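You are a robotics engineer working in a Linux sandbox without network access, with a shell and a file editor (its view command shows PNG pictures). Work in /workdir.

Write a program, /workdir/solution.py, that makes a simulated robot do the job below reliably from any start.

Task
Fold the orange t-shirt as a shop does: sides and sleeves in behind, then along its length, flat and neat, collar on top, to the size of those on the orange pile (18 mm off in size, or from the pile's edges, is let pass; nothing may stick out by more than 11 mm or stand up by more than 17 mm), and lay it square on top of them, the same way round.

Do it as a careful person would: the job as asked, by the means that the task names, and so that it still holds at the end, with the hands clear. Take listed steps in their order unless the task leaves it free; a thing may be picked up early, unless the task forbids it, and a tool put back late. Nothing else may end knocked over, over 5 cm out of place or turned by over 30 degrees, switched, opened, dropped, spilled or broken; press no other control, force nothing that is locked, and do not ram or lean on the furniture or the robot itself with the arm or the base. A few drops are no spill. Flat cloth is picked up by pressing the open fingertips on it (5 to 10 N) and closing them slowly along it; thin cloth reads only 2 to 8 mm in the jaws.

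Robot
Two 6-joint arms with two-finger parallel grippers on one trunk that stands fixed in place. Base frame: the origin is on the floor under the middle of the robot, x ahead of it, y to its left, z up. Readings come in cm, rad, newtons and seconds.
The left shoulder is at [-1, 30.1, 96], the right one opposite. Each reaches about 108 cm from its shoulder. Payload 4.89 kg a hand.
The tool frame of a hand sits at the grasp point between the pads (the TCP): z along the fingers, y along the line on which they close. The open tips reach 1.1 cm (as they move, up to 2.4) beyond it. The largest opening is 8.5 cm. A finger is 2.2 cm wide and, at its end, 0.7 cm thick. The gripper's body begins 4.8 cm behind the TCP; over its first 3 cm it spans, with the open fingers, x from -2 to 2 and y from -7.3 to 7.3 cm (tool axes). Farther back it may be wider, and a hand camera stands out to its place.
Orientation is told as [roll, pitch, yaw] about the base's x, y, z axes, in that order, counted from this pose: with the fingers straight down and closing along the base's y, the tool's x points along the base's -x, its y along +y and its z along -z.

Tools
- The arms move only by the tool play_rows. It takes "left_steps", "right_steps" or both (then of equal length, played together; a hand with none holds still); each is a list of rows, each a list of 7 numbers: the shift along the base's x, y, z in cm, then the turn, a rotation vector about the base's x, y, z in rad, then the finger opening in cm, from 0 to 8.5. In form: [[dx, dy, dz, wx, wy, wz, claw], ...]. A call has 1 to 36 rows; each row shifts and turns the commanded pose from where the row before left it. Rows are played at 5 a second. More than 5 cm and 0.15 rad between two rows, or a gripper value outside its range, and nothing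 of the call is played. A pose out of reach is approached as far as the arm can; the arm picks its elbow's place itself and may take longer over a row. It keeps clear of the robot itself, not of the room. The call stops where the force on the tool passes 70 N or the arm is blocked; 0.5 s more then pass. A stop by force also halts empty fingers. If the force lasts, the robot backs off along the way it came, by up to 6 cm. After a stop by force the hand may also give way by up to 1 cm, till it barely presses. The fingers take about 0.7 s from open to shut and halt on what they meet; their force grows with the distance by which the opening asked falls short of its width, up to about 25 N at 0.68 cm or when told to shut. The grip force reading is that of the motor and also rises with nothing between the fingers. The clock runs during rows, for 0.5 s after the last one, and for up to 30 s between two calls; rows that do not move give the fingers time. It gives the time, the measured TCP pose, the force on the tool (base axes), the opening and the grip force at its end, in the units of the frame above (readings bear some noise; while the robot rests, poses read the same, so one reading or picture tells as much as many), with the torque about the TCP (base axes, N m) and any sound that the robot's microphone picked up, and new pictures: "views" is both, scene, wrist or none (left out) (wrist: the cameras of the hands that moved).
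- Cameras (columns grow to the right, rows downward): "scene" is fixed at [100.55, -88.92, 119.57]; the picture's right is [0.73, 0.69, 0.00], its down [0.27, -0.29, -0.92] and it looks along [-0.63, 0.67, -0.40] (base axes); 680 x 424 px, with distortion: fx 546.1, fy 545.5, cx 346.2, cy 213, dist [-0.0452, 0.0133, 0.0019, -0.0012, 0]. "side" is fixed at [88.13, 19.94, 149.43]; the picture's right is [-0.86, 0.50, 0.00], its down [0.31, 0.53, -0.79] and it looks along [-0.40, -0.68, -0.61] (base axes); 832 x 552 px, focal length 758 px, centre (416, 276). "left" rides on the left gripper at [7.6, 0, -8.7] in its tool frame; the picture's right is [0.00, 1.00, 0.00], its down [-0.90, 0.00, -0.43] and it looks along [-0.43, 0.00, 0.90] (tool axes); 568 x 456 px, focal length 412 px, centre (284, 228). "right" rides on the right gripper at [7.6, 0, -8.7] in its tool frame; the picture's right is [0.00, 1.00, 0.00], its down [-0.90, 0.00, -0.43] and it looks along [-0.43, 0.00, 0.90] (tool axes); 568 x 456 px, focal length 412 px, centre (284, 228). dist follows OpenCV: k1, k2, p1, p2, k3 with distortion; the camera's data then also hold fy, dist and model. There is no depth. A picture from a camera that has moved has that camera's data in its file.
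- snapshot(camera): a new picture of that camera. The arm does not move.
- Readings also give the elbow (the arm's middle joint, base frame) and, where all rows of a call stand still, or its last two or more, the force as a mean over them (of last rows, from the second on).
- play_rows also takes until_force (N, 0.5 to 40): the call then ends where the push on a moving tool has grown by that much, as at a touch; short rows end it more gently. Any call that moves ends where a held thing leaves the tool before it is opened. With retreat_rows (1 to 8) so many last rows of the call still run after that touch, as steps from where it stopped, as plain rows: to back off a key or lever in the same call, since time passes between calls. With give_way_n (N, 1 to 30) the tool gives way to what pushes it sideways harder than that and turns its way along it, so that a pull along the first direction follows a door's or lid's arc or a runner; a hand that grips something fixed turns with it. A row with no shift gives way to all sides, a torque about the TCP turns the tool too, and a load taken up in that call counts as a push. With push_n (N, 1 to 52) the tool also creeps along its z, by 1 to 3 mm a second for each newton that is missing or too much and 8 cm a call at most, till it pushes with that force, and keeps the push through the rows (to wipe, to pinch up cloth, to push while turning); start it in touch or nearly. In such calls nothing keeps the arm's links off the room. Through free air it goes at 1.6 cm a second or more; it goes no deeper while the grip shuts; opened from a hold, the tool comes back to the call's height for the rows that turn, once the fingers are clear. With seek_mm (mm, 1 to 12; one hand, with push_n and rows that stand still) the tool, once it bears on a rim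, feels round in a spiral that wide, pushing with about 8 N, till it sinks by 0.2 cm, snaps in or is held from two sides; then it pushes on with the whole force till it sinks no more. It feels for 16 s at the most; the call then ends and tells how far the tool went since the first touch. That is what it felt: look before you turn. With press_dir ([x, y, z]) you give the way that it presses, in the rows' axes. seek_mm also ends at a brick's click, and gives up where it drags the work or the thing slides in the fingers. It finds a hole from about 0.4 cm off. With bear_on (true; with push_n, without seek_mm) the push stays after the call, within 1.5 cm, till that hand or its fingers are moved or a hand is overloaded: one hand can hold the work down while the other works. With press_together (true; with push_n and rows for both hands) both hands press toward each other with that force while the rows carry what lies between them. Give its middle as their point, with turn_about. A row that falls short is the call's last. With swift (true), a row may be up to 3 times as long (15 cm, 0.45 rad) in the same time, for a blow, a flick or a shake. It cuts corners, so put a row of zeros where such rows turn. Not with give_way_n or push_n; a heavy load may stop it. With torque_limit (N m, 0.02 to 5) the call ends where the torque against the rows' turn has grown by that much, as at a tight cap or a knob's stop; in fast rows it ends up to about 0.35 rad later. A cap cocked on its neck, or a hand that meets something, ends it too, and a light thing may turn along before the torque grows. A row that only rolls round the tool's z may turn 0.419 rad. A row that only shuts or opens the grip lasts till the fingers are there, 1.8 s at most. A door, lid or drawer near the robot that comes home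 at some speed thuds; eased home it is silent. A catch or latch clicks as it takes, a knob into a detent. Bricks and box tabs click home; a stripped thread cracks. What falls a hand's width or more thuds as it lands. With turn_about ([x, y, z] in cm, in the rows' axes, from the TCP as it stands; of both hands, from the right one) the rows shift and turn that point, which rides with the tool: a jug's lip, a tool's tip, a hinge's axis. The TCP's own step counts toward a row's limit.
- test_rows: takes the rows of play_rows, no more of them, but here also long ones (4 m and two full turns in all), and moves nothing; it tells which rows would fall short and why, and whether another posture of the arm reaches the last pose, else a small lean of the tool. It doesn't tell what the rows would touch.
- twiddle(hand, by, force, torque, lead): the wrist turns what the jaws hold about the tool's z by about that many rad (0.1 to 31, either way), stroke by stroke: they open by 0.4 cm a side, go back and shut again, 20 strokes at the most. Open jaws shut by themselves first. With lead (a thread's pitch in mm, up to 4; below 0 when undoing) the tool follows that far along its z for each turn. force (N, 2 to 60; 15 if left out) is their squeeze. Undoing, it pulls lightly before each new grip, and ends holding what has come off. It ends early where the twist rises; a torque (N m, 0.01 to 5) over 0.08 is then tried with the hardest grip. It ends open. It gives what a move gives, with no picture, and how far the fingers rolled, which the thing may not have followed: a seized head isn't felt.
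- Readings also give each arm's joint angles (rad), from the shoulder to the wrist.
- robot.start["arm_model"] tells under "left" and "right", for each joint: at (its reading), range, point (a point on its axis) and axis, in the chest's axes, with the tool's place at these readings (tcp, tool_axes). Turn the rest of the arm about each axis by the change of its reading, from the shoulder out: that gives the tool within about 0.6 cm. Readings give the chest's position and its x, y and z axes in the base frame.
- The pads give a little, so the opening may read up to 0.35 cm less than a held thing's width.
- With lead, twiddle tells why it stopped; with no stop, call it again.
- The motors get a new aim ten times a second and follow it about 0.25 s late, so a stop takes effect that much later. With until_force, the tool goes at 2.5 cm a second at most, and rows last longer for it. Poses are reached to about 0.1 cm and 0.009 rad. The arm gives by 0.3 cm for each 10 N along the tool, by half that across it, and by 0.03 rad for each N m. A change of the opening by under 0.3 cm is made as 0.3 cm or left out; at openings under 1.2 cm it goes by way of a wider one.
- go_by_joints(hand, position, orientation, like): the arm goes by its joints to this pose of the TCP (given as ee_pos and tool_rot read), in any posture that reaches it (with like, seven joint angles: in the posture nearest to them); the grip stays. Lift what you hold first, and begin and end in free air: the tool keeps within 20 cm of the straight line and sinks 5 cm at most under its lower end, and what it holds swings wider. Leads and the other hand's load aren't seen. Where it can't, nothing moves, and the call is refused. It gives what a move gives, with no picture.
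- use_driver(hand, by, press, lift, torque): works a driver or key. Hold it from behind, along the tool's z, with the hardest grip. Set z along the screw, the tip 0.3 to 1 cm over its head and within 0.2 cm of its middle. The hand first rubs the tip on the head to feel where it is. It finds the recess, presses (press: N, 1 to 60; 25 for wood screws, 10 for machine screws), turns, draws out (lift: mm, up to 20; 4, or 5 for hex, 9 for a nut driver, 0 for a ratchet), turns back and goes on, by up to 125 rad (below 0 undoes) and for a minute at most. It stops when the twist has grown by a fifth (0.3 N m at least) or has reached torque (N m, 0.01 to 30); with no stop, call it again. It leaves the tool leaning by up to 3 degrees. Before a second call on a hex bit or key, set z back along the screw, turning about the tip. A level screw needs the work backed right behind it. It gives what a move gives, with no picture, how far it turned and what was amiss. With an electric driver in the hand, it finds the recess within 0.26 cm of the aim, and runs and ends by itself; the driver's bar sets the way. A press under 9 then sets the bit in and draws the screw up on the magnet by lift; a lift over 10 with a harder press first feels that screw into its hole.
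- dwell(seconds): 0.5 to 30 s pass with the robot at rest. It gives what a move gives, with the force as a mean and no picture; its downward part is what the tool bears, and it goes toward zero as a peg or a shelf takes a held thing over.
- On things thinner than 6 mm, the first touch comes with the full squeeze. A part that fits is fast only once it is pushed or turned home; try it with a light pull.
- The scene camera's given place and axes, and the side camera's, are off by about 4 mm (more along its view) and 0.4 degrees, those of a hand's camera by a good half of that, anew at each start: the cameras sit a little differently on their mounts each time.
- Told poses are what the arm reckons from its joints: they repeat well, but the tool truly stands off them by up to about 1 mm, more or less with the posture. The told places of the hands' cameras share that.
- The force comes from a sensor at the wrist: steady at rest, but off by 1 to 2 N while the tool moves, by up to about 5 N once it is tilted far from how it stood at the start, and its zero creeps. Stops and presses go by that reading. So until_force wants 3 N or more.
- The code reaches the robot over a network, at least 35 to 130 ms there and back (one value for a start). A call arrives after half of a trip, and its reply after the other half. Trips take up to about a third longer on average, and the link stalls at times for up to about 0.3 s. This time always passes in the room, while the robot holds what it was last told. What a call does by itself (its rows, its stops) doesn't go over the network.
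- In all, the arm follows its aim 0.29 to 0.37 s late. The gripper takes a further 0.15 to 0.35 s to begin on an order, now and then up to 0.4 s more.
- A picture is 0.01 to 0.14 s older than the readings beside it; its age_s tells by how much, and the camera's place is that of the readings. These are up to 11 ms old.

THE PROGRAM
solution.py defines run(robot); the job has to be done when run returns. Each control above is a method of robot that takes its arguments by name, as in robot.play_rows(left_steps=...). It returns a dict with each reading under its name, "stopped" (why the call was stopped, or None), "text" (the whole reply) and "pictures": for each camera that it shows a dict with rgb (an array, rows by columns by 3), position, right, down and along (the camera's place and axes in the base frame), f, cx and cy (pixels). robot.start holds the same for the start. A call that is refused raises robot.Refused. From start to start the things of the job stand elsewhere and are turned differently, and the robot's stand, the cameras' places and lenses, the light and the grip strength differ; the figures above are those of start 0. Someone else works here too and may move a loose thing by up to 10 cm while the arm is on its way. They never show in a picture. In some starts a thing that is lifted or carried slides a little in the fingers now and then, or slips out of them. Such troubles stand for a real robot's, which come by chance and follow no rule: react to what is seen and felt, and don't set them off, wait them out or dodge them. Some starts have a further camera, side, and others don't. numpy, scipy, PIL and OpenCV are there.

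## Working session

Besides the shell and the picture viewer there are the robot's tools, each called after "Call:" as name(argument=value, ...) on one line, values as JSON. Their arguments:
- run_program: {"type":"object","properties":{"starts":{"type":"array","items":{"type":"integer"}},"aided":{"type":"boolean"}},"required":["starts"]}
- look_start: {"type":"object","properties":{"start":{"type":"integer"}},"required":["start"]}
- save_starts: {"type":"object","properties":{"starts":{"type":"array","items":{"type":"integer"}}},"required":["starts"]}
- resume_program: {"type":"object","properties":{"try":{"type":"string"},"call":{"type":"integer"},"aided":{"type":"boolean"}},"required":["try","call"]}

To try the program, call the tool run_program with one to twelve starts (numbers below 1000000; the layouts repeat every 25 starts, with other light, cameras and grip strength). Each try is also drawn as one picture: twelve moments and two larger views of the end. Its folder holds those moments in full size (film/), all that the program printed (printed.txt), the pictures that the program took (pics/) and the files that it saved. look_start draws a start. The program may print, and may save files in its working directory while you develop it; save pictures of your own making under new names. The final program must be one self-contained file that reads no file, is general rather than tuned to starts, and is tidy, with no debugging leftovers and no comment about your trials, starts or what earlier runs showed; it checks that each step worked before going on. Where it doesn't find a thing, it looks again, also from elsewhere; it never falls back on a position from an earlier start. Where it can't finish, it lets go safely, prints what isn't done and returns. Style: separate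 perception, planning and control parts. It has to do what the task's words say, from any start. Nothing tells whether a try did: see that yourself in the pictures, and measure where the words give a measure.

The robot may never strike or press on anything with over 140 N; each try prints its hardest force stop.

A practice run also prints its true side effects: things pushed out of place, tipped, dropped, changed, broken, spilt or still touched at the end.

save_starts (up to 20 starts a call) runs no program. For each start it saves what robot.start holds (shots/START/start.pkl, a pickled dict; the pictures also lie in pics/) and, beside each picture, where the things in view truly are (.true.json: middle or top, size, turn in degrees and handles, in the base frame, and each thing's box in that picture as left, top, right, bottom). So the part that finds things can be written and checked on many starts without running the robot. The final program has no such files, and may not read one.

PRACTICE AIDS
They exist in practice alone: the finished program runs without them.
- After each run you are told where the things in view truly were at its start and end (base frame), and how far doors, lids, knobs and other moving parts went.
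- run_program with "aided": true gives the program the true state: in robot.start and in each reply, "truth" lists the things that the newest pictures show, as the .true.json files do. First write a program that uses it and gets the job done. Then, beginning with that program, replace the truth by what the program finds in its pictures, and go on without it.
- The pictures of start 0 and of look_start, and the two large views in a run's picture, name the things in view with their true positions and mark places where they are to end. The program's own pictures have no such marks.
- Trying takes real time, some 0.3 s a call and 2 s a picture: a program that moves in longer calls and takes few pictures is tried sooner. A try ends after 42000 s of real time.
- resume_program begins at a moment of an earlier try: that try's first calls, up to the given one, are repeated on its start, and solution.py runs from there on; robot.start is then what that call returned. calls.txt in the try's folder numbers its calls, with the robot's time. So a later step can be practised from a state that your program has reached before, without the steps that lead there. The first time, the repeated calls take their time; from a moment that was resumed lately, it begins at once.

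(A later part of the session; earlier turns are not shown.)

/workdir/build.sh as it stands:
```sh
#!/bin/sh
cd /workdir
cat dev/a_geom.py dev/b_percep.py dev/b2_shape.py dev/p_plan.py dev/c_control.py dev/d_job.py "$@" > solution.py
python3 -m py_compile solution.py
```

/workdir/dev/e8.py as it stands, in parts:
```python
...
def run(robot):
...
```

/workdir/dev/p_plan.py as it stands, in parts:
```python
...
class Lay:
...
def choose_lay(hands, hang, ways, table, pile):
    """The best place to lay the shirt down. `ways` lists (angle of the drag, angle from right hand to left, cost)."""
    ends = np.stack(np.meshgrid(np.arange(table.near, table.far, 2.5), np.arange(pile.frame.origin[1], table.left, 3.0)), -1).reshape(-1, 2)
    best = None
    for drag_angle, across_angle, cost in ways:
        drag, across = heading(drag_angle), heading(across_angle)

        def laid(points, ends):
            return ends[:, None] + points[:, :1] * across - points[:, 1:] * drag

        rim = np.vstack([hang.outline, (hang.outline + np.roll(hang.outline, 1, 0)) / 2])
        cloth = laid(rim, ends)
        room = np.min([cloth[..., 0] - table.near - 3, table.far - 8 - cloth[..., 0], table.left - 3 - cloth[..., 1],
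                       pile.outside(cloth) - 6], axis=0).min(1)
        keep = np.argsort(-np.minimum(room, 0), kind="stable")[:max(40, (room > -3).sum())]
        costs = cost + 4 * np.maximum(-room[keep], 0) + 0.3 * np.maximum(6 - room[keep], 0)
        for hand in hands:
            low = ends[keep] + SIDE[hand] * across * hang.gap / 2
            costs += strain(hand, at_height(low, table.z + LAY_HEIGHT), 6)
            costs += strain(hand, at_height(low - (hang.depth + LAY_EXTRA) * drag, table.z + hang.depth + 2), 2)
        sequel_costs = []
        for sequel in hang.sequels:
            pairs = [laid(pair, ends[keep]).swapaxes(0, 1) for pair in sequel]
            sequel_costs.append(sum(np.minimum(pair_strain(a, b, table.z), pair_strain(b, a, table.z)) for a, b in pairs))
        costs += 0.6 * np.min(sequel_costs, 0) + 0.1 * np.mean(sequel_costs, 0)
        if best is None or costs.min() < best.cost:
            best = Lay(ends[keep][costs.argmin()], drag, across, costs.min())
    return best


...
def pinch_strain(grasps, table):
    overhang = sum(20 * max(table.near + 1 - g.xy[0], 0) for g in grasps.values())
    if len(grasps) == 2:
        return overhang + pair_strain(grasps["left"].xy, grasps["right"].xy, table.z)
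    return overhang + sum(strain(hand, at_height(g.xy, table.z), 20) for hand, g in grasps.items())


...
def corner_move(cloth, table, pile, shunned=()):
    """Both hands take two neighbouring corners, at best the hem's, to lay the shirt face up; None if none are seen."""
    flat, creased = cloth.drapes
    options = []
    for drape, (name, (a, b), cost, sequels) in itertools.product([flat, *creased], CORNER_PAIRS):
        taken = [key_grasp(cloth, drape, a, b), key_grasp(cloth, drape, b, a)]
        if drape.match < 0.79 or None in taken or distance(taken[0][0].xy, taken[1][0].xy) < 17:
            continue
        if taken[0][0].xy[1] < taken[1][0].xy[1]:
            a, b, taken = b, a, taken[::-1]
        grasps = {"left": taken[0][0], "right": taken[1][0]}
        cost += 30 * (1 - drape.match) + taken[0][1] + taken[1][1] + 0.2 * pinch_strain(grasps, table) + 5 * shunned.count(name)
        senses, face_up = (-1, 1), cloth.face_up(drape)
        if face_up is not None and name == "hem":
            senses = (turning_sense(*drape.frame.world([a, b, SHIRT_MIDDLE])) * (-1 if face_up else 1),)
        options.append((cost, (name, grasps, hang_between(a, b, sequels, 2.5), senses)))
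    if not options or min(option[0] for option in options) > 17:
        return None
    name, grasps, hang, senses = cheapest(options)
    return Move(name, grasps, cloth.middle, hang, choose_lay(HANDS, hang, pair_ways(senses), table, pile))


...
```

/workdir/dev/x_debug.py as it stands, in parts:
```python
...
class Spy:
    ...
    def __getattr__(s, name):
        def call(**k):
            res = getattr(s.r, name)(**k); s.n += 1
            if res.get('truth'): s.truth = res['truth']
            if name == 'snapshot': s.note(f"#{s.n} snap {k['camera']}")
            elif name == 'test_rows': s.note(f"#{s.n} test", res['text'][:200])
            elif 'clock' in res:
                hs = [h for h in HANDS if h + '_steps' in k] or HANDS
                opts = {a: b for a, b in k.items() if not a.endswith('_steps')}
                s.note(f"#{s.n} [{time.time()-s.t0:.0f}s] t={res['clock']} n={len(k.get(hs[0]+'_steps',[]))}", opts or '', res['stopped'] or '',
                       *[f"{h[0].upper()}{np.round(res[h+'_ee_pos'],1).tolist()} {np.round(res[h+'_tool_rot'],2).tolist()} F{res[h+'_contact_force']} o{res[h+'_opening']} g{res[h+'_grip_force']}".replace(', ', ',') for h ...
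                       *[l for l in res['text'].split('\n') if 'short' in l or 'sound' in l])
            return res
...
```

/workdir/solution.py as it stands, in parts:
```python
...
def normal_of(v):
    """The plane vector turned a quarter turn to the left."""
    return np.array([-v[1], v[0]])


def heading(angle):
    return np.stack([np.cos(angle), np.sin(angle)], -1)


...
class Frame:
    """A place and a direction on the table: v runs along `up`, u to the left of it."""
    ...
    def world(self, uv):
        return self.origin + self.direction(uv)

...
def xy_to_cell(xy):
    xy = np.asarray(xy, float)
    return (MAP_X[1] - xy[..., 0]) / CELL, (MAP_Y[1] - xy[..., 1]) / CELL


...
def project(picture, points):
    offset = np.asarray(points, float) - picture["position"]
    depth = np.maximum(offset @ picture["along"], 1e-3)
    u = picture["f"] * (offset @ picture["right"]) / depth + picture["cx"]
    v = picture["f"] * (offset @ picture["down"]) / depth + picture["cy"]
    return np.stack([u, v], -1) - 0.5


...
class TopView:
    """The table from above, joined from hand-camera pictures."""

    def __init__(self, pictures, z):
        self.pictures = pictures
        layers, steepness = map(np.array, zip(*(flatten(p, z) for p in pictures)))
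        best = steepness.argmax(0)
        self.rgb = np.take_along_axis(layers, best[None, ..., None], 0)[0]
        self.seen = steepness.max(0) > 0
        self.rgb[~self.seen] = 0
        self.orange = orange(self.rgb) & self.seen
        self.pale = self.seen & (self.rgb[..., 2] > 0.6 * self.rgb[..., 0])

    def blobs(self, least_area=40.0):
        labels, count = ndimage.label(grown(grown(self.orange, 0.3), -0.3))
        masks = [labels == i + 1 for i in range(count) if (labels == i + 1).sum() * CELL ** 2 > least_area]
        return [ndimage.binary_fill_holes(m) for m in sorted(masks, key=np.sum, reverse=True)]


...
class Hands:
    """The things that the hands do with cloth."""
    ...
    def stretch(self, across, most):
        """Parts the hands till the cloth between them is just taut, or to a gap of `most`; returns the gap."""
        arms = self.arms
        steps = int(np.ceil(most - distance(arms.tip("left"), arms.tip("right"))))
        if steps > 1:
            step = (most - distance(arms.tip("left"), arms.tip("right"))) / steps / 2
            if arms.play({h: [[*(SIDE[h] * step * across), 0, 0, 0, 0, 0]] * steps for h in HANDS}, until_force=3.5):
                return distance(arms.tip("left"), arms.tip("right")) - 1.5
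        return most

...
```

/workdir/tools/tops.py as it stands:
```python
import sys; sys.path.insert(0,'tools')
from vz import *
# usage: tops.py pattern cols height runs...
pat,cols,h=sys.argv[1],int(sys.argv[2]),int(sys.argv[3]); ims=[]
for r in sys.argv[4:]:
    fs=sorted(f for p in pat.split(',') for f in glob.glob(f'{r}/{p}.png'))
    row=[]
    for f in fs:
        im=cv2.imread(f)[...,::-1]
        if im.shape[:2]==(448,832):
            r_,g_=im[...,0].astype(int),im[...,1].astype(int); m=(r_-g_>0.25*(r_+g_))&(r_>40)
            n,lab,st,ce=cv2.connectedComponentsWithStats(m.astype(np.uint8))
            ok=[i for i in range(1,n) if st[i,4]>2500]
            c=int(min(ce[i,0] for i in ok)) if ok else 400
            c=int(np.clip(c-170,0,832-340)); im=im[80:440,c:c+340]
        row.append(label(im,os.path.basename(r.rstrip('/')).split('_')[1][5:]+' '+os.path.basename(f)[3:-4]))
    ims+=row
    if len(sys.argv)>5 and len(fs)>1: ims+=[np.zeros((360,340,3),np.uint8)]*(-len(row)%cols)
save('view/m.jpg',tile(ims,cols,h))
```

View /workdir/view/m.jpg

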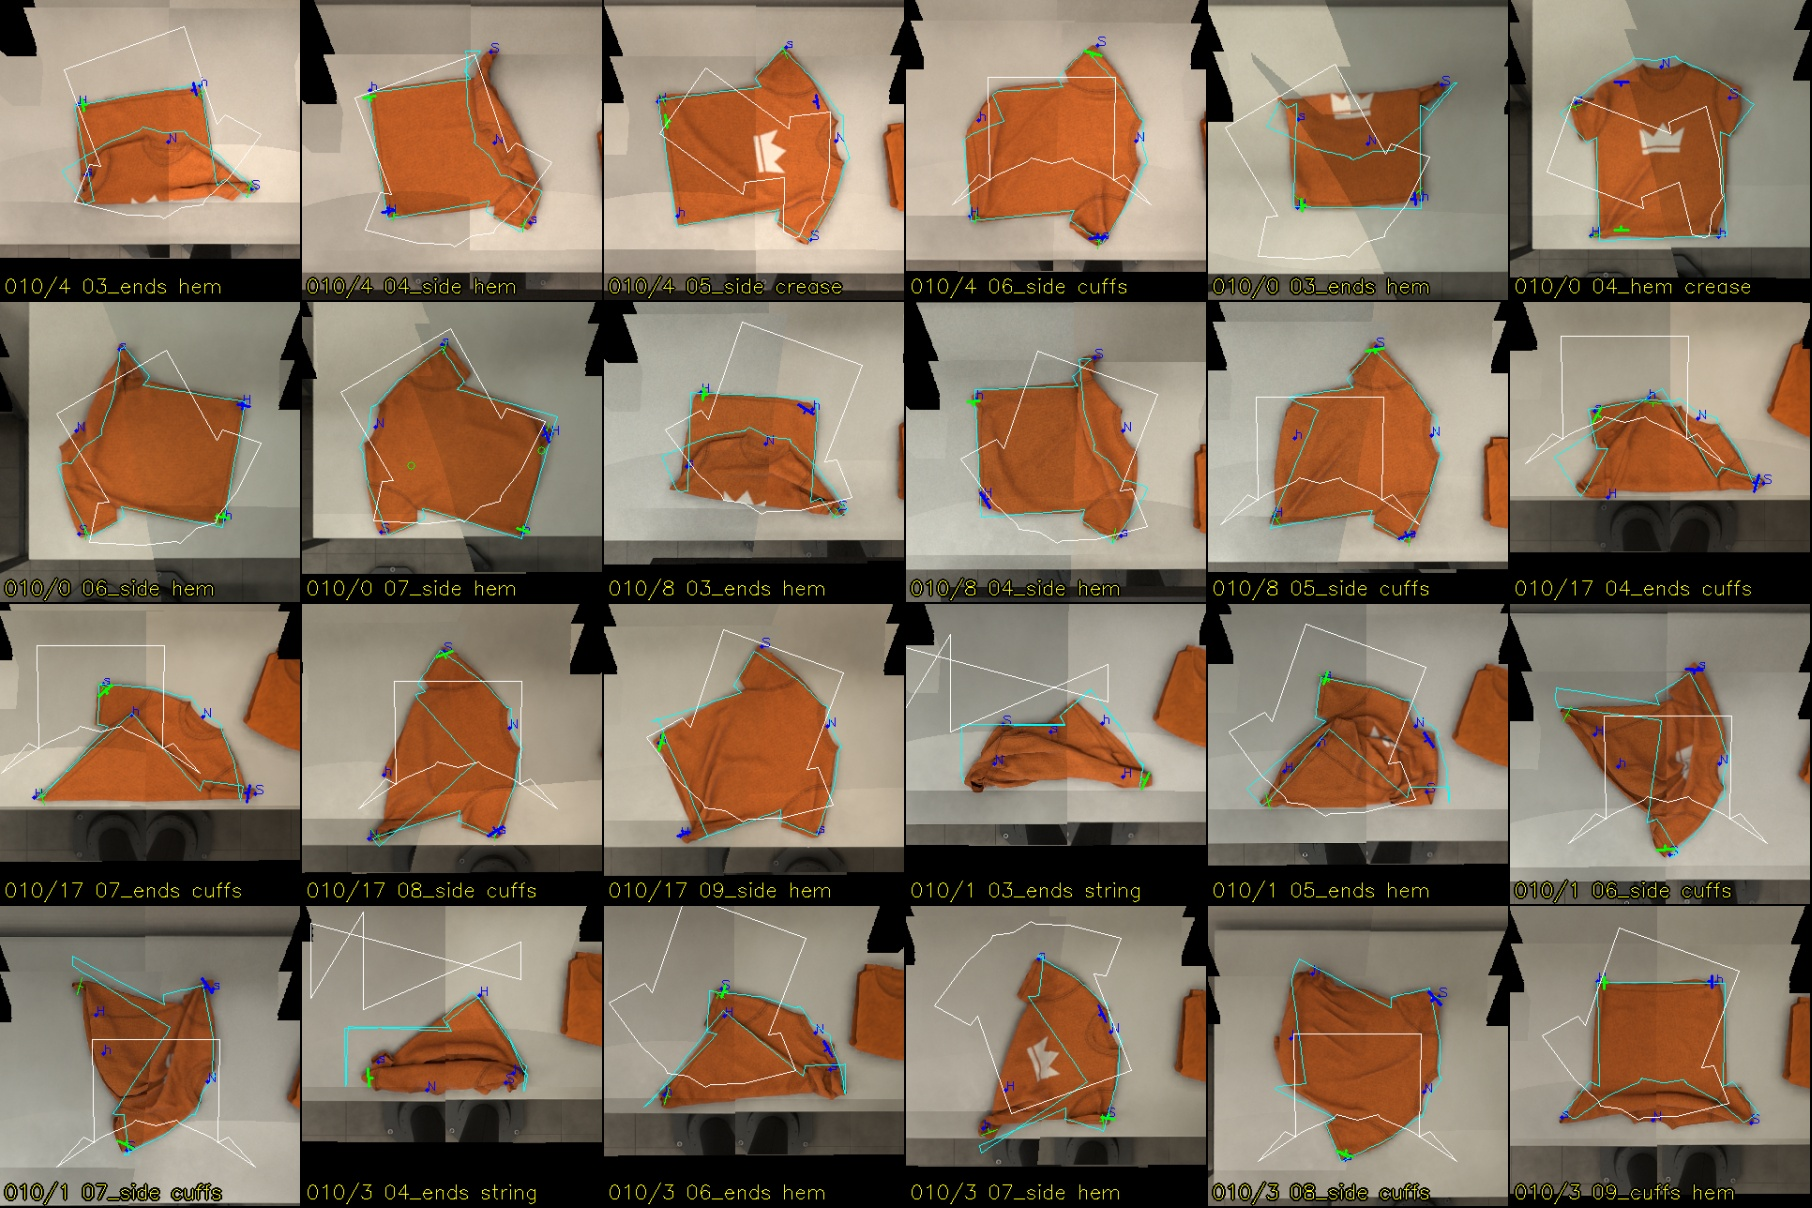

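```bash
cd /workdir && python3 - <<'EOF'
p='dev/p_plan.py'; s=open(p).read()
s=s.replace("""        cost += 30 * (1 - drape.match) + taken[0][1] + taken[1][1] + 0.2 * pinch_strain(grasps, table) + 5 * shunned.count(name)
""","""        cost += 30 * (1 - drape.match) + 90 * (creased[0].match - drape.match) + taken[0][1] + taken[1][1]
        cost += 0.2 * pinch_strain(grasps, table) + 5 * shunned.count(name)
""")
open(p,'w').write(s)
EOF
./build.sh dev/x_debug.py dev/e8.py
python3 tools/policy_test.py runs/010_start4/raw0{3,4,5,6}*.png runs/010_start0/raw0{3,4,6,7}*.png runs/010_start8/raw0{3,4,5}*.png runs/010_start17/raw0{4,7,8,9}*.png runs/010_start1/raw0{3,5,6,7}*.png runs/010_start3/raw0{4,6,7,8,9}*.png | cut -c1-60 | tail -13
cat > tools/mock.py <<'EOF'
"""Kinematic stand-in for the robot; the table picture follows what the job means to do."""
import sys,os,pickle,time; sys.path.insert(0,'/workdir')
import numpy as np, cv2
from scipy.spatial.transform import Rotation as R
import solution as S
L={0:((76,-80),-77,46,20),1:((59,-34.4),-112,25.75,65.5),3:((57,-37.2),-99,30.75,55),4:((49.4,-38.6),-85,20.5,59.75),6:((82.6,-29.9),-84,46,68),7:((50.9,-16),-117,21,75),8:((41.6,-20.6),-92,20.75,69.75),12:((80.7,-10.3),-65,46,80),17:((64.8,-41.2),-113,35.5,59.75),21:((65.4,-46),-98,35,55),9:((65.1,-18.1),-109,30,73)}
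class Refused(Exception): pass
class Mock:
    Refused=Refused
    def __init__(s,k):
        s.c,s.yaw,s.near,s.left=L[k]
        s.p={'left':np.array([53.,s.left-42,101]),'right':np.array([56.,s.left-85,105])}; s.R={h:R.identity() for h in s.p}; s.o={h:8.5 for h in s.p}
        s.clock=0; s.start=s.reply(); s.start['pictures']={}; s.worst=0
        s.base=np.full((*S.MAP_SHAPE,3),60,np.uint8); s.fill(s.base,[(s.near,s.left),(s.near+72,s.left),(s.near+72,s.left-130),(s.near,s.left-130)],(200,190,175))
        f=S.Frame(s.c,S.heading(np.radians(s.yaw+90))); s.fill(s.base,f.world(np.array([(1,1),(1,-1),(-1,-1),(-1,1)])*(10.3,11.6)),(200,90,30))
        for r in (4,5,6): cv2.polylines(s.base,[s.px(f.world((0,11.6)+r*S.heading(np.linspace(np.pi,2*np.pi,20))))],False,(150,60,20),1)
        s.show(S.Frame((s.near+32,s.c[1]+36),(1,0)).world([(0,13),(6,3),(12,0),(5,-5),(0,-11),(-5,-3),(-11,2),(-4,5)]))
    def px(s,P): return np.stack(S.xy_to_cell(P)[::-1],-1).round().astype(np.int32)
    def fill(s,im,P,c): cv2.fillPoly(im,[s.px(P)],c)
    def show(s,P,crown=None):
        s.im=s.base.copy(); s.fill(s.im,P,(200,90,30))
        if crown is not None: s.fill(s.im,crown+np.array([(4,4),(4,-4),(-4,-4),(-4,4)]),(210,200,190))
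    def reply(s):
        d={'stopped':None,'text':'every row is in reach','clock':round(s.clock,1),'pictures':{}}
        for h in s.p:
            d.update({h+'_ee_pos':s.p[h].tolist(),h+'_tool_rot':s.R[h].as_euler('xyz').tolist(),h+'_contact_force':[0,0,6*(s.p[h][2]<83)],h+'_opening':max(s.o[h],.3),h+'_grip_force':40 if s.o[h]==0 else 0})
        return d
    def play_rows(s,left_steps=None,right_steps=None,**k):
        if left_steps and right_steps: assert len(left_steps)==len(right_steps)
        for h,rows in (('left',left_steps),('right',right_steps)):
            if not rows: continue
            assert 1<=len(rows)<=36
            for r in rows:
                assert np.linalg.norm(r[:3])<=5 and np.linalg.norm(r[3:6])<=.15 and 0<=r[6]<=8.5,r
                s.p[h]=s.p[h]+r[:3]; s.R[h]=R.from_rotvec(r[3:6])*s.R[h]; s.o[h]=r[6]
            n=len(rows)
        s.clock+=n/5+.6
        d=s.reply()
        if 'until_force' in k and any(r and r[0][2]<0 for r in (left_steps,right_steps)):
            for h,rows in (('left',left_steps),('right',right_steps)):
                if rows and s.p[h][2]<76.4: s.p[h][2]=76.4; d=s.reply(); d['stopped']='touch'
        return d
    def test_rows(s,**k): return {'text':'every row is in reach','stopped':None}
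    def dwell(s,**k): return s.reply()
    def snapshot(s,camera):
        d=s.reply()
        if camera in s.p:
            A=s.R[camera].as_matrix()@np.diag([-1,1,-1]); c=dict(position=s.p[camera]+A@[7.6,0,-8.7],right=A@[0,1,0],down=A@[-.903,0,-.43],along=A@[-.43,0,.903],f=412.,cx=284.,cy=228.)
            v,u=np.indices((456,568)); ray=c['along']+((u+.5-284)/412)[...,None]*c['right']+((v+.5-228)/412)[...,None]*c['down']
            z=77 if s.p[camera][2]<118 and camera=='right' else 74.6
            P=c['position']+ray*((z-c['position'][2])/ray[...,2])[...,None]; r,cc=S.xy_to_cell(P[...,:2])
            c['rgb']=cv2.remap(s.im,cc.astype(np.float32),r.astype(np.float32),cv2.INTER_LINEAR); d['pictures']={camera:c}
        return d
k=int(sys.argv[1]); m=Mock(k); O=S.OUTLINE; st={}
lay0,fold0=S.Hands.hang_and_lay,S.Hands.fold_over
def dense(P,n=12): return np.vstack([a+(b-a)*np.linspace(0,1,n)[:,None] for a,b in zip(P,np.roll(P,-1,0))])
def lay(h,mv):
    lay0(h,mv); l=mv.lay
    if mv.name=='string': m.show(S.Frame(l.end,-l.drag).world([(0,-2),(9,30),(0,50),(-9,30)]))
    elif mv.name in('ends','cuffs','side'): m.show(S.Frame(l.end-34*l.drag,l.drag).world(np.clip(dense(O),(-99,0),(99,34))))
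    elif mv.name=='hem': f=S.Frame(l.end+2*l.drag,-l.drag); m.show(f.world(O),f.world(S.PRINT_MIDDLE))
    elif mv.name=='crease':
        up=l.across*np.sign(-l.across[0]); sg=np.sign(l.drag@S.normal_of(up)); st['f']=f=S.Frame(l.end-22*up-10.4*l.drag,up); st['n']=0
        m.show(f.world(np.clip(dense(O),(-99 if sg>0 else -10.4,0),(10.4 if sg>0 else 99,99))))
    else: m.show(S.Frame(l.end-8.7*l.drag,l.drag).world(np.array([(1,1),(1,-1),(-1,-1),(-1,1)])*(10.4,11.9)))
def fold(h,fd):
    fold0(h,fd); m.show(st['f'].world(np.clip(dense(O),(-10.4,22.6*min(st['n'],1)),(10.4,99)))); st['n']+=1
S.Hands.hang_and_lay,S.Hands.fold_over=lay,fold
os.makedirs(f'/tmp/mock/m_start{k}',exist_ok=True); os.chdir(f'/tmp/mock/m_start{k}'); os.system('rm -f *')
t=time.time(); S.run(m); print('ok',k,round(m.clock),round(time.time()-t))
EOF
for k in 4 0 8 12 17; do python3 tools/mock.py $k; done; grep -h -E "MOVE|FOLD|BOX|LOCATE|table" /tmp/mock/m_start{0,12}/log.txt | cut -c1-200;  python3 tools/tops.py 'top*' 9 220 /tmp/mock/m_start{4,0,8,12,17}
```

```text
runs/010_start17/raw04_ends.png 0.6  cuffs -0.4 print 0 None
runs/010_start17/raw07_ends.png 0.6  cuffs -0.4 print 0 None
runs/010_start17/raw08_side.png 0.6  cuffs -0.4 print 0 None
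runs/010_start17/raw09_side.png 0.8  cuffs -0.4 print 0 Fals
runs/010_start1/raw03_ends.png 0.4  string 0.0 print 0 None
runs/010_start1/raw05_ends.png 0.6  side 1.7 print 6 None
runs/010_start1/raw06_side.png 0.6  cuffs -0.5 print 13 None
runs/010_start1/raw07_side.png 0.6  cuffs -0.5 print 1 None
runs/010_start3/raw04_ends.png 0.4  string 0.0 print 0 None
runs/010_start3/raw06_ends.png 0.7  cuffs -0.5 print 0 None
runs/010_start3/raw07_side.png 0.6  cuffs -0.5 print 34 True
runs/010_start3/raw08_side.png 0.7  cuffs -0.5 print 0 False
runs/010_start3/raw09_cuffs.png 0.6  hem 2.4 print 0 None
ok 4 165 6
ok 0 190 7
ok 8 165 6
ok 12 165 6
ok 17 167 6
table Table(z=74.0, near=np.float64(46.0), far=np.float64(118.25), left=np.float64(20.25)) pile [ 75.99907684 -79.99604797] -76.86597728729248 [20.97816277 23.50203514]
MOVE string end [68.5  7. ] drag [0. 1.] cost 0.0
MOVE ends end [ 91. -14.] drag [1. 0.] cost 1.3
MOVE hem end [93.5 -2. ] drag [0.87 0.5 ] cost 6.3
MOVE crease end [ 88.5 -14. ] drag [ 0.94 -0.34] cost 10.2
  LOCATE [86.3 10.3] -109.7 match 0.989
FOLD {'left': (array([71.6, 14. ]), array([80.2, 10.9])), 'right': (array([ 52.6, -13.4]), array([ 77.4, -22.3]))}
  LOCATE [86.3 10.3] -110.0 match 0.987
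FOLD {'left': (array([77.7, 10.8]), array([ 63.9, -27.2])), 'right': (array([93.,  5.]), array([ 79.3, -32.5]))}
  BOX [ 74.3 -22.1] -109.3 [21.1 24.2]
MOVE turnover end [ 73.3 -22.1] drag [1. 0.] cost 0.0
  BOX [ 64.5 -22.1] -0.0 [20.8 23.5]
  BOX [ 76. -80.] 13.1 [21.  23.5]
table Table(z=74.0, near=np.float64(46.0), far=np.float64(118.25), left=np.float64(80.25)) pile [ 80.64917755 -10.23038578] -64.98310470581055 [20.93283081 23.42483521]
MOVE string end [68.5 13.8] drag [ 0. -1.] cost 0.3
MOVE ends end [88.5 37.8] drag [ 0.98 -0.17] cost 6.9
MOVE hem end [96.  25.8] drag [1. 0.] cost 9.5
MOVE crease end [78.5  1.8] drag [ 0.5  -0.87] cost 17.2
  LOCATE [92.6 21.6] -155.2 match 0.906
FOLD {'left': (array([83.7, 34.2]), array([87.6, 25.7])), 'right': (array([51.1, 25.3]), array([59.7,  6.7]))}
  LOCATE [92.5 21.7] -152.7 match 0.905
FOLD {'left': (array([86.2, 27.5]), array([50.7,  9.3])), 'right': (array([94.2, 13.5]), array([57.5, -5.4]))}
  BOX [61.9  5.8] -152.2 [18.3 24.3]
MOVE turnover end [87.9 -6.9] drag [0.91 0.42] cost 0.0
  BOX [ 80.6 -10.2] 25.0 [20.9 23.4]
```

View /workdir/view/m.jpg

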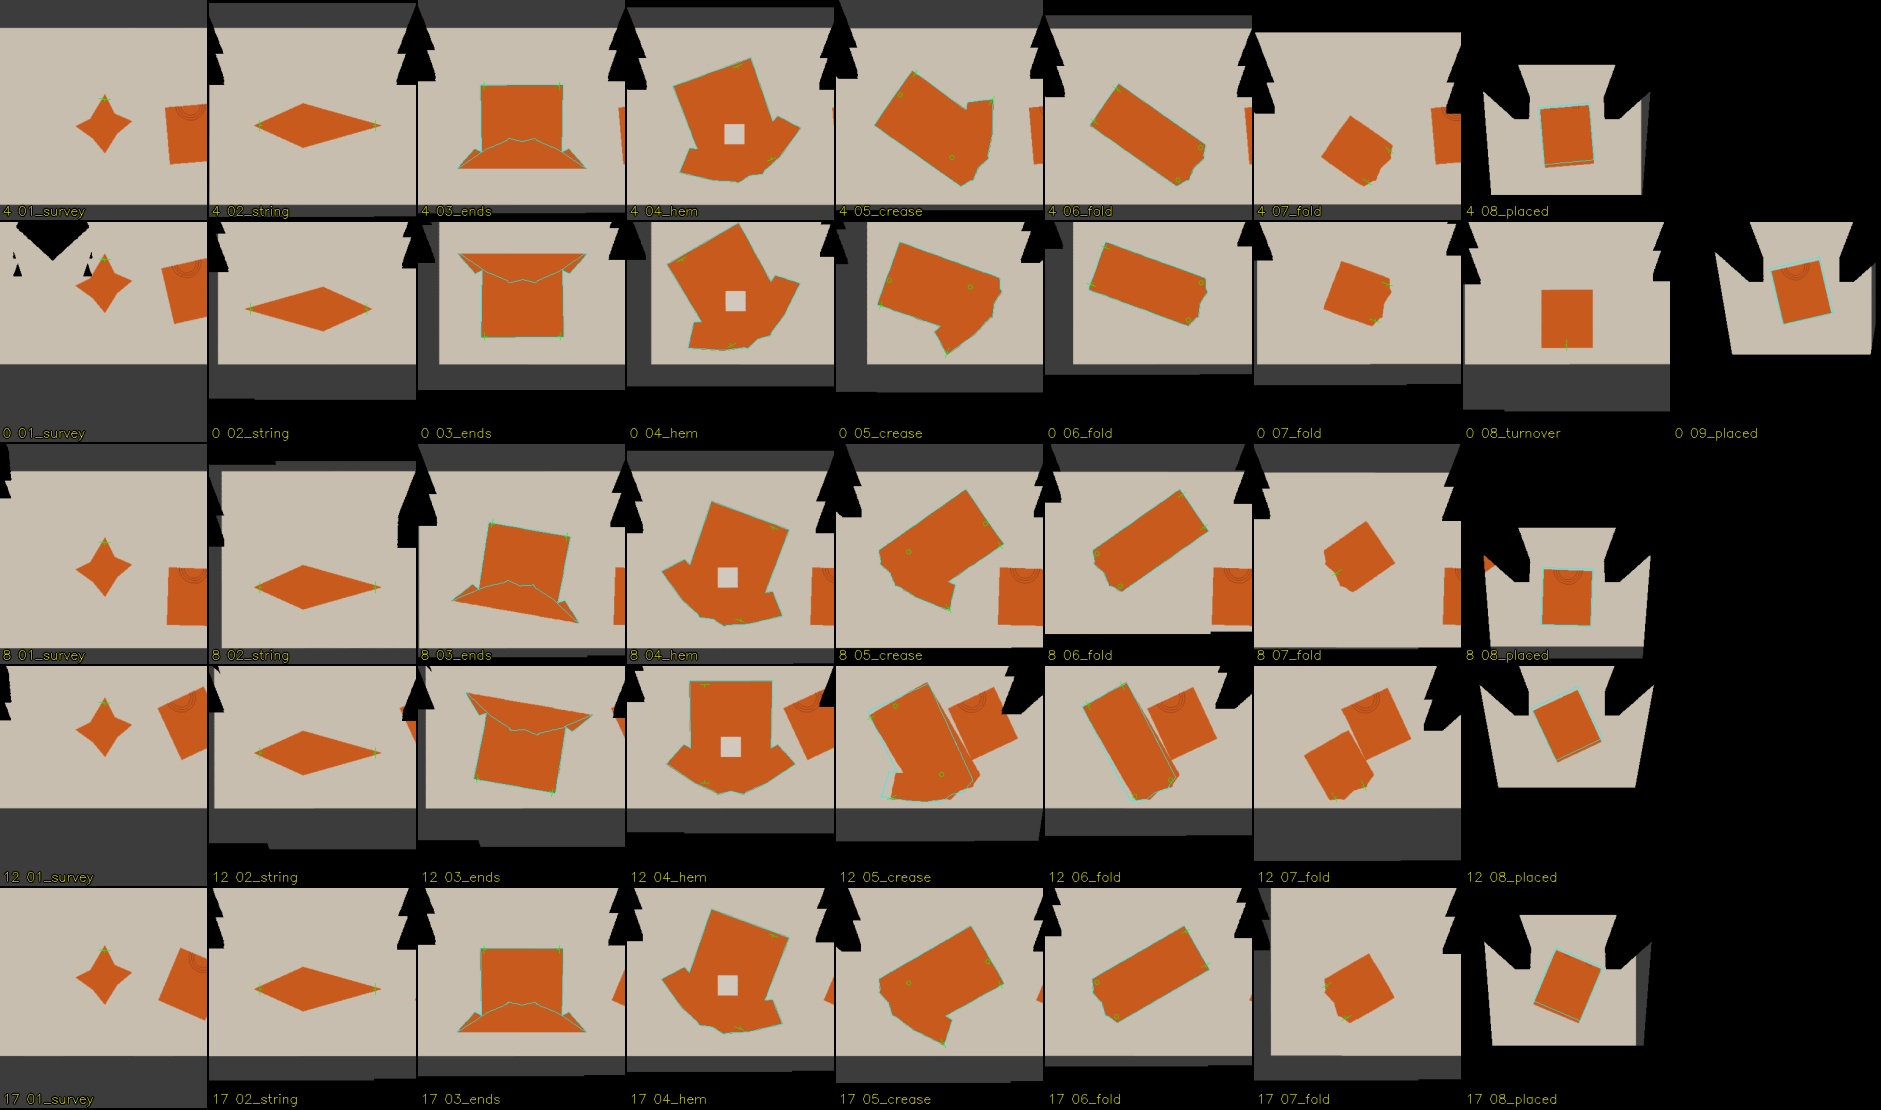

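```bash
cd /workdir && python3 - <<'EOF'
p='dev/p_plan.py'; s=open(p).read()
s=s.replace("""        rim = np.vstack([hang.outline, (hang.outline + np.roll(hang.outline, 1, 0)) / 2])
        cloth = laid(rim, ends)
""","""        cloth = laid(rim, ends)
""")
s=s.replace("""    best = None
    for drag_angle, across_angle, cost in ways:""","""    rim = np.vstack([hang.outline, (hang.outline + np.roll(hang.outline, 1, 0)) / 2, np.linspace((-0.5, 0), (0.5, 0), 6) * hang.gap])
    best = None
    for drag_angle, across_angle, cost in ways:""")
open(p,'w').write(s)
EOF
./build.sh dev/x_debug.py dev/e8.py; python3 tools/mock.py 12;  grep -h -E "MOVE|FOLD|BOX|LOCATE|table" /tmp/mock/m_start12/log.txt | cut -c1-200
```

```text
ok 12 165 6
table Table(z=74.0, near=np.float64(46.0), far=np.float64(118.25), left=np.float64(80.25)) pile [ 80.64917755 -10.23038578] -64.98310470581055 [20.93283081 23.42483521]
MOVE string end [68.5 13.8] drag [ 0. -1.] cost 0.3
MOVE ends end [88.5 37.8] drag [ 0.98 -0.17] cost 6.9
MOVE hem end [96.  25.8] drag [1. 0.] cost 9.5
MOVE crease end [78.5  7.8] drag [ 0.5  -0.87] cost 26.8
  LOCATE [92.5 27.8] -150.1 match 0.988
FOLD {'left': (array([83.6, 40.1]), array([88.2, 32. ])), 'right': (array([51.2, 31.4]), array([64.4,  8.4]))}
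  LOCATE [92.4 27.8] -150.0 match 0.99
FOLD {'left': (array([86.2, 33.5]), array([51.3, 13.3])), 'right': (array([94.1, 19.5]), array([59.4, -0.6]))}
  BOX [62.5 10.5] -149.9 [21. 24.]
MOVE turnover end [87.3 -7.1] drag [0.91 0.42] cost 0.0
  BOX [ 80.6 -10.2] 25.0 [20.9 23.4]
```

Call:
run_program(starts=[26,29,28,42,33,50], aided=true)

```text
start 26: the program ran to its end; ended at 269 s after 118 calls; force stops 0; side effects: none; picture: runs/011_start26/film.png
truly, at the start (base frame, cm): orange t-shirt middle [61.3, 6.3, 77.5], its own corners (two of the hem, then the upper outer ends) [[53.9, 9.4, 74.2], [61.6, 8.5, 74.1], [59.4, -3.6, 74.1], [58.1, 15.2, 74.3]], the middle of its top edge [68.2, -1.8, 74.2], 17% lying open; folded orange t-shirt middle [59.0, -34.4, 77.1], turned -112.0 degrees; folded orange t-shirt middle [60.0, -34.1, 75.0], turned -115.0 degrees
truly, at the end (base frame, cm): orange t-shirt middle [54.9, 28.2, 75.1], its own corners (two of the hem, then the upper outer ends) [[49.5, 41.0, 74.9], [41.8, 35.3, 74.3], [57.7, 30.9, 75.1], [50.3, 26.2, 75.1]], the middle of its top edge [49.1, 37.1, 74.2], 29% lying open
gave up a place is out of reach

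start 29: the program ran to its end; ended at 194 s after 88 calls; force stops 0; side effects: none; picture: runs/011_start29/film.png
truly, at the start (base frame, cm): orange t-shirt middle [57.4, -4.6, 77.5], its own corners (two of the hem, then the upper outer ends) [[49.4, -3.3, 74.2], [57.1, -2.3, 74.1], [58.0, -14.6, 74.1], [52.1, 3.3, 74.3]], the middle of its top edge [66.1, -10.7, 74.2], 17% lying open; folded orange t-shirt middle [49.4, -38.6, 77.1], turned -85.0 degrees; folded orange t-shirt middle [50.7, -37.8, 75.0], turned -88.0 degrees
truly, at the end (base frame, cm): orange t-shirt middle [51.8, 13.7, 74.6], its own corners (two of the hem, then the upper outer ends) [[76.8, -0.3, 74.5], [54.6, -12.1, 74.3], [29.7, 9.5, 74.4], [44.3, 21.5, 75.4]], the middle of its top edge [42.1, 33.3, 74.2], 77% lying open; folded orange t-shirt middle [49.4, -38.6, 77.1], turned -85.0 degrees; folded orange t-shirt middle [50.7, -37.8, 75.0], turned -88.0 degrees
gave up a pinch caught nothing

start 28: the program ran to its end; ended at 375 s after 163 calls; force stops 0; side effects: none; picture: runs/011_start28/film.png
truly, at the start (base frame, cm): orange t-shirt middle [63.6, -10.2, 77.5], its own corners (two of the hem, then the upper outer ends) [[55.7, -8.2, 74.2], [63.6, -7.9, 74.1], [63.2, -20.2, 74.1], [59.1, -1.9, 74.3]], the middle of its top edge [71.6, -17.2, 74.2], 17% lying open; folded orange t-shirt middle [57.2, -37.0, 77.1], turned -99.0 degrees; folded orange t-shirt middle [58.2, -37.4, 75.0], turned -101.0 degrees
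truly, at the end (base frame, cm): orange t-shirt middle [60.2, 23.1, 75.3], its own corners (two of the hem, then the upper outer ends) [[57.7, 36.4, 75.0], [44.5, 27.6, 75.2], [58.6, 24.9, 75.7], [53.9, 23.3, 74.6]], the middle of its top edge [55.9, 33.1, 74.2], 29% lying open
gave up a place is out of reach

start 42: the program ran to its end; ended at 302 s after 141 calls; force stops 0; side effects: none; picture: runs/011_start42/film.png
truly, at the start (base frame, cm): orange t-shirt middle [61.2, -3.1, 77.5], its own corners (two of the hem, then the upper outer ends) [[53.2, -1.7, 74.2], [61.0, -0.8, 74.1], [61.6, -13.1, 74.1], [56.1, 4.9, 74.3]], the middle of its top edge [69.8, -9.4, 74.2], 17% lying open; folded orange t-shirt middle [64.8, -41.2, 77.1], turned -113.0 degrees; folded orange t-shirt middle [65.8, -40.8, 75.0], turned -115.0 degrees
truly, at the end (base frame, cm): orange t-shirt middle [66.5, 23.7, 75.1], its own corners (two of the hem, then the upper outer ends) [[72.8, 32.6, 75.7], [56.1, 28.1, 76.2], [67.8, 27.3, 76.4], [60.8, 27.9, 74.8]], the middle of its top edge [58.7, 36.2, 74.2], 33% lying open
gave up a place is out of reach

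start 33: the program ran to its end; ended at 380 s after 168 calls; force stops 0; side effects: none; picture: runs/011_start33/film.png
truly, at the start (base frame, cm): orange t-shirt middle [53.0, 13.8, 77.5], its own corners (two of the hem, then the upper outer ends) [[45.4, 10.9, 74.2], [51.7, 15.7, 74.1], [58.5, 5.4, 74.1], [44.5, 18.0, 74.3]], the middle of its top edge [63.6, 12.7, 74.2], 17% lying open; folded orange t-shirt middle [41.6, -20.6, 77.1], turned -92.0 degrees; folded orange t-shirt middle [42.5, -20.5, 75.0], turned -95.0 degrees
truly, at the end (base frame, cm): orange t-shirt middle [35.5, -11.6, 77.5], its own corners (two of the hem, then the upper outer ends) [[35.8, -10.3, 79.2], [38.1, -27.1, 78.3], [35.2, -5.4, 75.8], [30.2, -4.8, 74.9]], the middle of its top edge [36.6, 5.1, 74.2], 37% lying open; folded orange t-shirt middle [41.6, -20.6, 77.1], turned -92.0 degrees; folded orange t-shirt middle [42.5, -20.5, 75.0], turned -95.0 degrees

start 50: the program ran to its end; ended at 189 s after 89 calls; force stops 0; side effects: none; picture: runs/011_start50/film.png
truly, at the start (base frame, cm): orange t-shirt middle [75.2, -42.0, 77.5], its own corners (two of the hem, then the upper outer ends) [[67.1, -41.8, 74.2], [74.6, -39.8, 74.1], [77.1, -51.8, 74.1], [68.9, -34.9, 74.3]], the middle of its top edge [84.6, -47.0, 74.2], 17% lying open
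truly, at the end (base frame, cm): orange t-shirt middle [61.4, -18.1, 75.3], its own corners (two of the hem, then the upper outer ends) [[54.6, -24.6, 78.2], [63.7, -29.7, 77.4], [58.0, -19.4, 75.0], [62.9, -24.2, 75.1]], the middle of its top edge [58.6, -31.1, 74.2], 29% lying open
gave up a place is out of reach
```

```bash
cd /workdir; python3 tools/tops.py 'top*' 12 165 runs/011_start26 runs/011_start29 runs/011_start28 runs/011_start42 runs/011_start33 runs/011_start50; for s in 26 29 28 42 33 50; do echo == $s; grep -h -E "LOOK|MOVE|BOX|LOCATE" runs/011_start$s/log.txt | cut -c1-110 | awk '{printf "%s | ", $0} /LOOK/{print ""}'; echo; done
```

```text
== 26
  LOOK 1 survey flat 0.411 creased 0.491 area 294 face_up None  | 
MOVE string end [48.2 52.5] drag [0. 1.] cost 0.0 |   LOOK 2 string flat 0.546 creased 0.651 area 542 face_up True  | 
MOVE ends end [35.8  7.5] drag [-1.  0.] cost -0.5 |   LOOK 3 ends flat 0.562 creased 0.759 area 668 face_up None  | 
MOVE string end [48.2 52.5] drag [0. 1.] cost 0.0 |   LOOK 4 string flat 0.662 creased 0.834 area 831 face_up None  | 
MOVE ends end [35.8  7.5] drag [-1.  0.] cost -0.5 |   LOOK 5 ends flat 0.774 creased 0.94 area 1225 face_up None  | 
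MOVE cuffs end [35.8 13.5] drag [-1.  0.] cost -0.5 |   LOOK 6 cuffs flat 0.776 creased 0.953 area 1312 face_up None  | 
MOVE hem end [78.2  1.5] drag [ 0.94 -0.34] cost 2.3 |   LOOK 7 hem flat 0.915 creased 0.934 area 1661 face_up True FLAT | 
MOVE crease end [70.8 22.5] drag [0.82 0.57] cost 0.9 |   LOOK 8 crease flat 0.796 creased 0.932 area 1368 face_up None  | 
  LOCATE [75.9 -1.4] 125.6 match 0.911 |   LOOK 9 fold flat 0.651 creased 0.874 area 993 face_up None  | 
  LOCATE [75.8 -1.5] 125.4 match 0.951 | 
== 29
  LOOK 1 survey flat 0.428 creased 0.555 area 299 face_up None  | 
MOVE string end [43.5 -5.7] drag [ 0. -1.] cost 0.0 |   LOOK 2 string flat 0.555 creased 0.616 area 471 face_up None  | 
MOVE string end [43.5 -5.7] drag [ 0. -1.] cost 0.0 |   LOOK 3 string flat 0.578 creased 0.703 area 616 face_up None  | 
MOVE ends end [36.  12.3] drag [-1.  0.] cost -0.5 |   LOOK 4 ends flat 0.732 creased 0.926 area 1192 face_up None  | 
MOVE hem end [73.5 21.3] drag [0.94 0.34] cost 2.2 |   LOOK 5 hem flat 0.912 creased 0.932 area 1645 face_up False FLAT | 
MOVE hem end [33.5 -2.7] drag [-0.94 -0.34] cost 2.4 |   LOOK 6 hem flat 0.911 creased 0.937 area 1604 face_up True FLAT | 
MOVE crease end [66.  18.3] drag [0.77 0.64] cost 0.9 |   LOOK 7 crease flat 0.849 creased 0.959 area 1391 face_up None  | 
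  LOCATE [71.1 -3.4] 129.6 match 0.856 | 
== 28
  LOOK 1 survey flat 0.416 creased 0.504 area 296 face_up None  | 
MOVE string end [ 68.2 -12.9] drag [ 0. -1.] cost 0.0 |   LOOK 2 string flat 0.539 creased 0.572 area 473 face_up None  | 
MOVE string end [ 68.2 -12.9] drag [ 0. -1.] cost 0.0 |   LOOK 3 string flat 0.57 creased 0.705 area 600 face_up None  | 
MOVE ends end [40.8 17.1] drag [-1.  0.] cost -0.2 |   LOOK 4 ends flat 0.546 creased 0.674 area 634 face_up None  | 
MOVE string end [ 68.2 -12.9] drag [ 0. -1.] cost 0.0 |   LOOK 5 string flat 0.637 creased 0.84 area 808 face_up None  | 
MOVE ends end [40.8 17.1] drag [-1.  0.] cost -0.2 |   LOOK 6 ends flat 0.718 creased 0.96 area 1051 face_up None  | 
MOVE side end [88.2  2.1] drag [ 0.98 -0.17] cost 1.9 |   LOOK 7 side flat 0.772 creased 0.931 area 1249 face_up None  | 
MOVE cuffs end [40.8 17.1] drag [-1.  0.] cost -0.5 |   LOOK 8 cuffs flat 0.789 creased 0.944 area 1364 face_up None  | 
MOVE hem end [83.2 -0.9] drag [ 0.94 -0.34] cost 2.4 |   LOOK 9 hem flat 0.904 creased 0.924 area 1674 face_up False FLAT | 
MOVE hem end [43.2  2.1] drag [-0.94 -0.34] cost 3.7 |   LOOK 10 hem flat 0.931 creased 0.952 area 1607 face_up True FLAT | 
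MOVE crease end [75.8 17.1] drag [0.87 0.5 ] cost 1.5 |   LOOK 11 crease flat 0.758 creased 0.906 area 1263 face_up None  | 
  LOCATE [77.5 -7.2] 121.3 match 0.858 |   LOOK 12 fold flat 0.656 creased 0.885 area 1005 face_up None  | 
  LOCATE [76.9 -7.9] 119.7 match 0.925 |   LOOK 13 fold flat 0.514 creased 0.647 area 509 face_up None  | 
  BOX [59.5 23.8] 117.7 [23.  24.2] | MOVE turnover end [ 65.1 -38.1] drag [ 0.99 -0.14] cost 0.0 | 
== 42
  LOOK 1 survey flat 0.424 creased 0.566 area 309 face_up None  | 
MOVE string end [61.  -5.4] drag [ 0. -1.] cost 0.0 |   LOOK 2 string flat 0.581 creased 0.667 area 550 face_up None  | 
MOVE string end [61.  -5.4] drag [ 0. -1.] cost 0.0 |   LOOK 3 string flat 0.564 creased 0.716 area 635 face_up None  | 
MOVE ends end [46.   6.6] drag [-1.  0.] cost 0.2 |   LOOK 4 ends flat 0.69 creased 0.847 area 1040 face_up True  | 
MOVE hem end [88.5  6.6] drag [ 0.94 -0.34] cost 2.8 |   LOOK 5 hem flat 0.542 creased 0.714 area 647 face_up None  | 
MOVE string end [61.  -5.4] drag [ 0. -1.] cost 0.0 |   LOOK 6 string flat 0.568 creased 0.74 area 775 face_up True  | 
MOVE ends end [46.   6.6] drag [-1.  0.] cost 0.2 |   LOOK 7 ends flat 0.751 creased 0.937 area 1280 face_up None  | 
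MOVE hem end [88.5  6.6] drag [ 0.94 -0.34] cost 2.8 |   LOOK 8 hem flat 0.901 creased 0.923 area 1676 face_up False FLAT | 
MOVE hem end [46.  -2.4] drag [-0.98 -0.17] cost 4.4 |   LOOK 9 hem flat 0.916 creased 0.94 area 1625 face_up True FLAT | 
MOVE crease end [78.5 18.6] drag [0.91 0.42] cost 3.2 |   LOOK 10 crease flat 0.786 creased 0.934 area 1356 face_up False  | 
  LOCATE [79.7 -5.6] 115.1 match 0.912 |   LOOK 11 fold flat 0.637 creased 0.87 area 964 face_up None  | 
  LOCATE [79.6 -5.8] 114.6 match 0.944 | 
== 33
  LOOK 1 survey flat 0.414 creased 0.482 area 284 face_up None  | 
MOVE string end [43.5 57.5] drag [0. 1.] cost 0.0 |   LOOK 2 string flat 0.608 creased 0.753 area 659 face_up None  | 
MOVE ends end [36.  30.5] drag [-0.98  0.17] cost -0.4 |   LOOK 3 ends flat 0.639 creased 0.819 area 849 face_up None  | 
MOVE hem end [73.5 15.5] drag [ 0.94 -0.34] cost 2.5 |   LOOK 4 hem flat 0.782 creased 0.95 area 1230 face_up True  | 
MOVE side end [78.5 27.5] drag [1. 0.] cost 2.5 |   LOOK 5 side flat 0.787 creased 0.952 area 1238 face_up True  | 
MOVE side end [78.5 27.5] drag [1. 0.] cost 2.5 |   LOOK 6 side flat 0.785 creased 0.953 area 1235 face_up True  | 
MOVE side end [78.5 27.5] drag [1. 0.] cost 2.5 |   LOOK 7 side flat 0.784 creased 0.949 area 1233 face_up True  | 
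MOVE side end [78.5 27.5] drag [1. 0.] cost 2.5 |   LOOK 8 side flat 0.908 creased 0.927 area 1563 face_up True  | 
MOVE cuffs end [33.5 30.5] drag [-1.  0.] cost -0.4 |   LOOK 9 cuffs flat 0.786 creased 0.938 area 1349 face_up True  | 
MOVE hem end [73.5 15.5] drag [ 0.94 -0.34] cost 2.5 |   LOOK 10 hem flat 0.916 creased 0.937 area 1640 face_up True FLAT | 
MOVE crease end [68.5 21.5] drag [0.77 0.64] cost 2.0 |   LOOK 11 crease flat 0.775 creased 0.934 area 1341 face_up None  | 
  LOCATE [75.5 -2.3] 130.0 match 0.904 |   LOOK 12 fold flat 0.65 creased 0.869 area 990 face_up None  | 
  LOCATE [75.4 -2.6] 129.5 match 0.94 |   LOOK 13 fold flat 0.493 creased 0.635 area 484 face_up None  | 
  BOX [50.5 27.8] 131.1 [20.9 26. ] |   BOX [ 41.5 -20.5] -0.0 [20.5 23.5] | 
== 50
  LOOK 1 survey flat 0.434 creased 0.576 area 339 face_up None  | 
MOVE string end [68.5  7.4] drag [0. 1.] cost 0.0 |   LOOK 2 string flat 0.432 creased 0.544 area 304 face_up None  | 
MOVE string end [68.5  7.4] drag [0. 1.] cost 0.0 |   LOOK 3 string flat 0.571 creased 0.696 area 642 face_up None  | 
MOVE ends end [ 91.  -22.6] drag [0.98 0.17] cost 1.4 |   LOOK 4 ends flat 0.725 creased 0.928 area 1142 face_up True  | 
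MOVE hem end [ 51.  -13.6] drag [-1.  0.] cost 7.1 |   LOOK 5 hem flat 0.912 creased 0.935 area 1628 face_up True FLAT | 
MOVE crease end [56.  -4.6] drag [-0.94  0.34] cost 6.3 |   LOOK 6 crease flat 0.804 creased 0.967 area 1341 face_up None  | 
  LOCATE [71.5 13.3] -107.6 match 0.947 |   LOOK 7 fold flat 0.638 creased 0.874 area 959 face_up None  | 
  LOCATE [71.9 13.3] -108.3 match 0.956 | 
```

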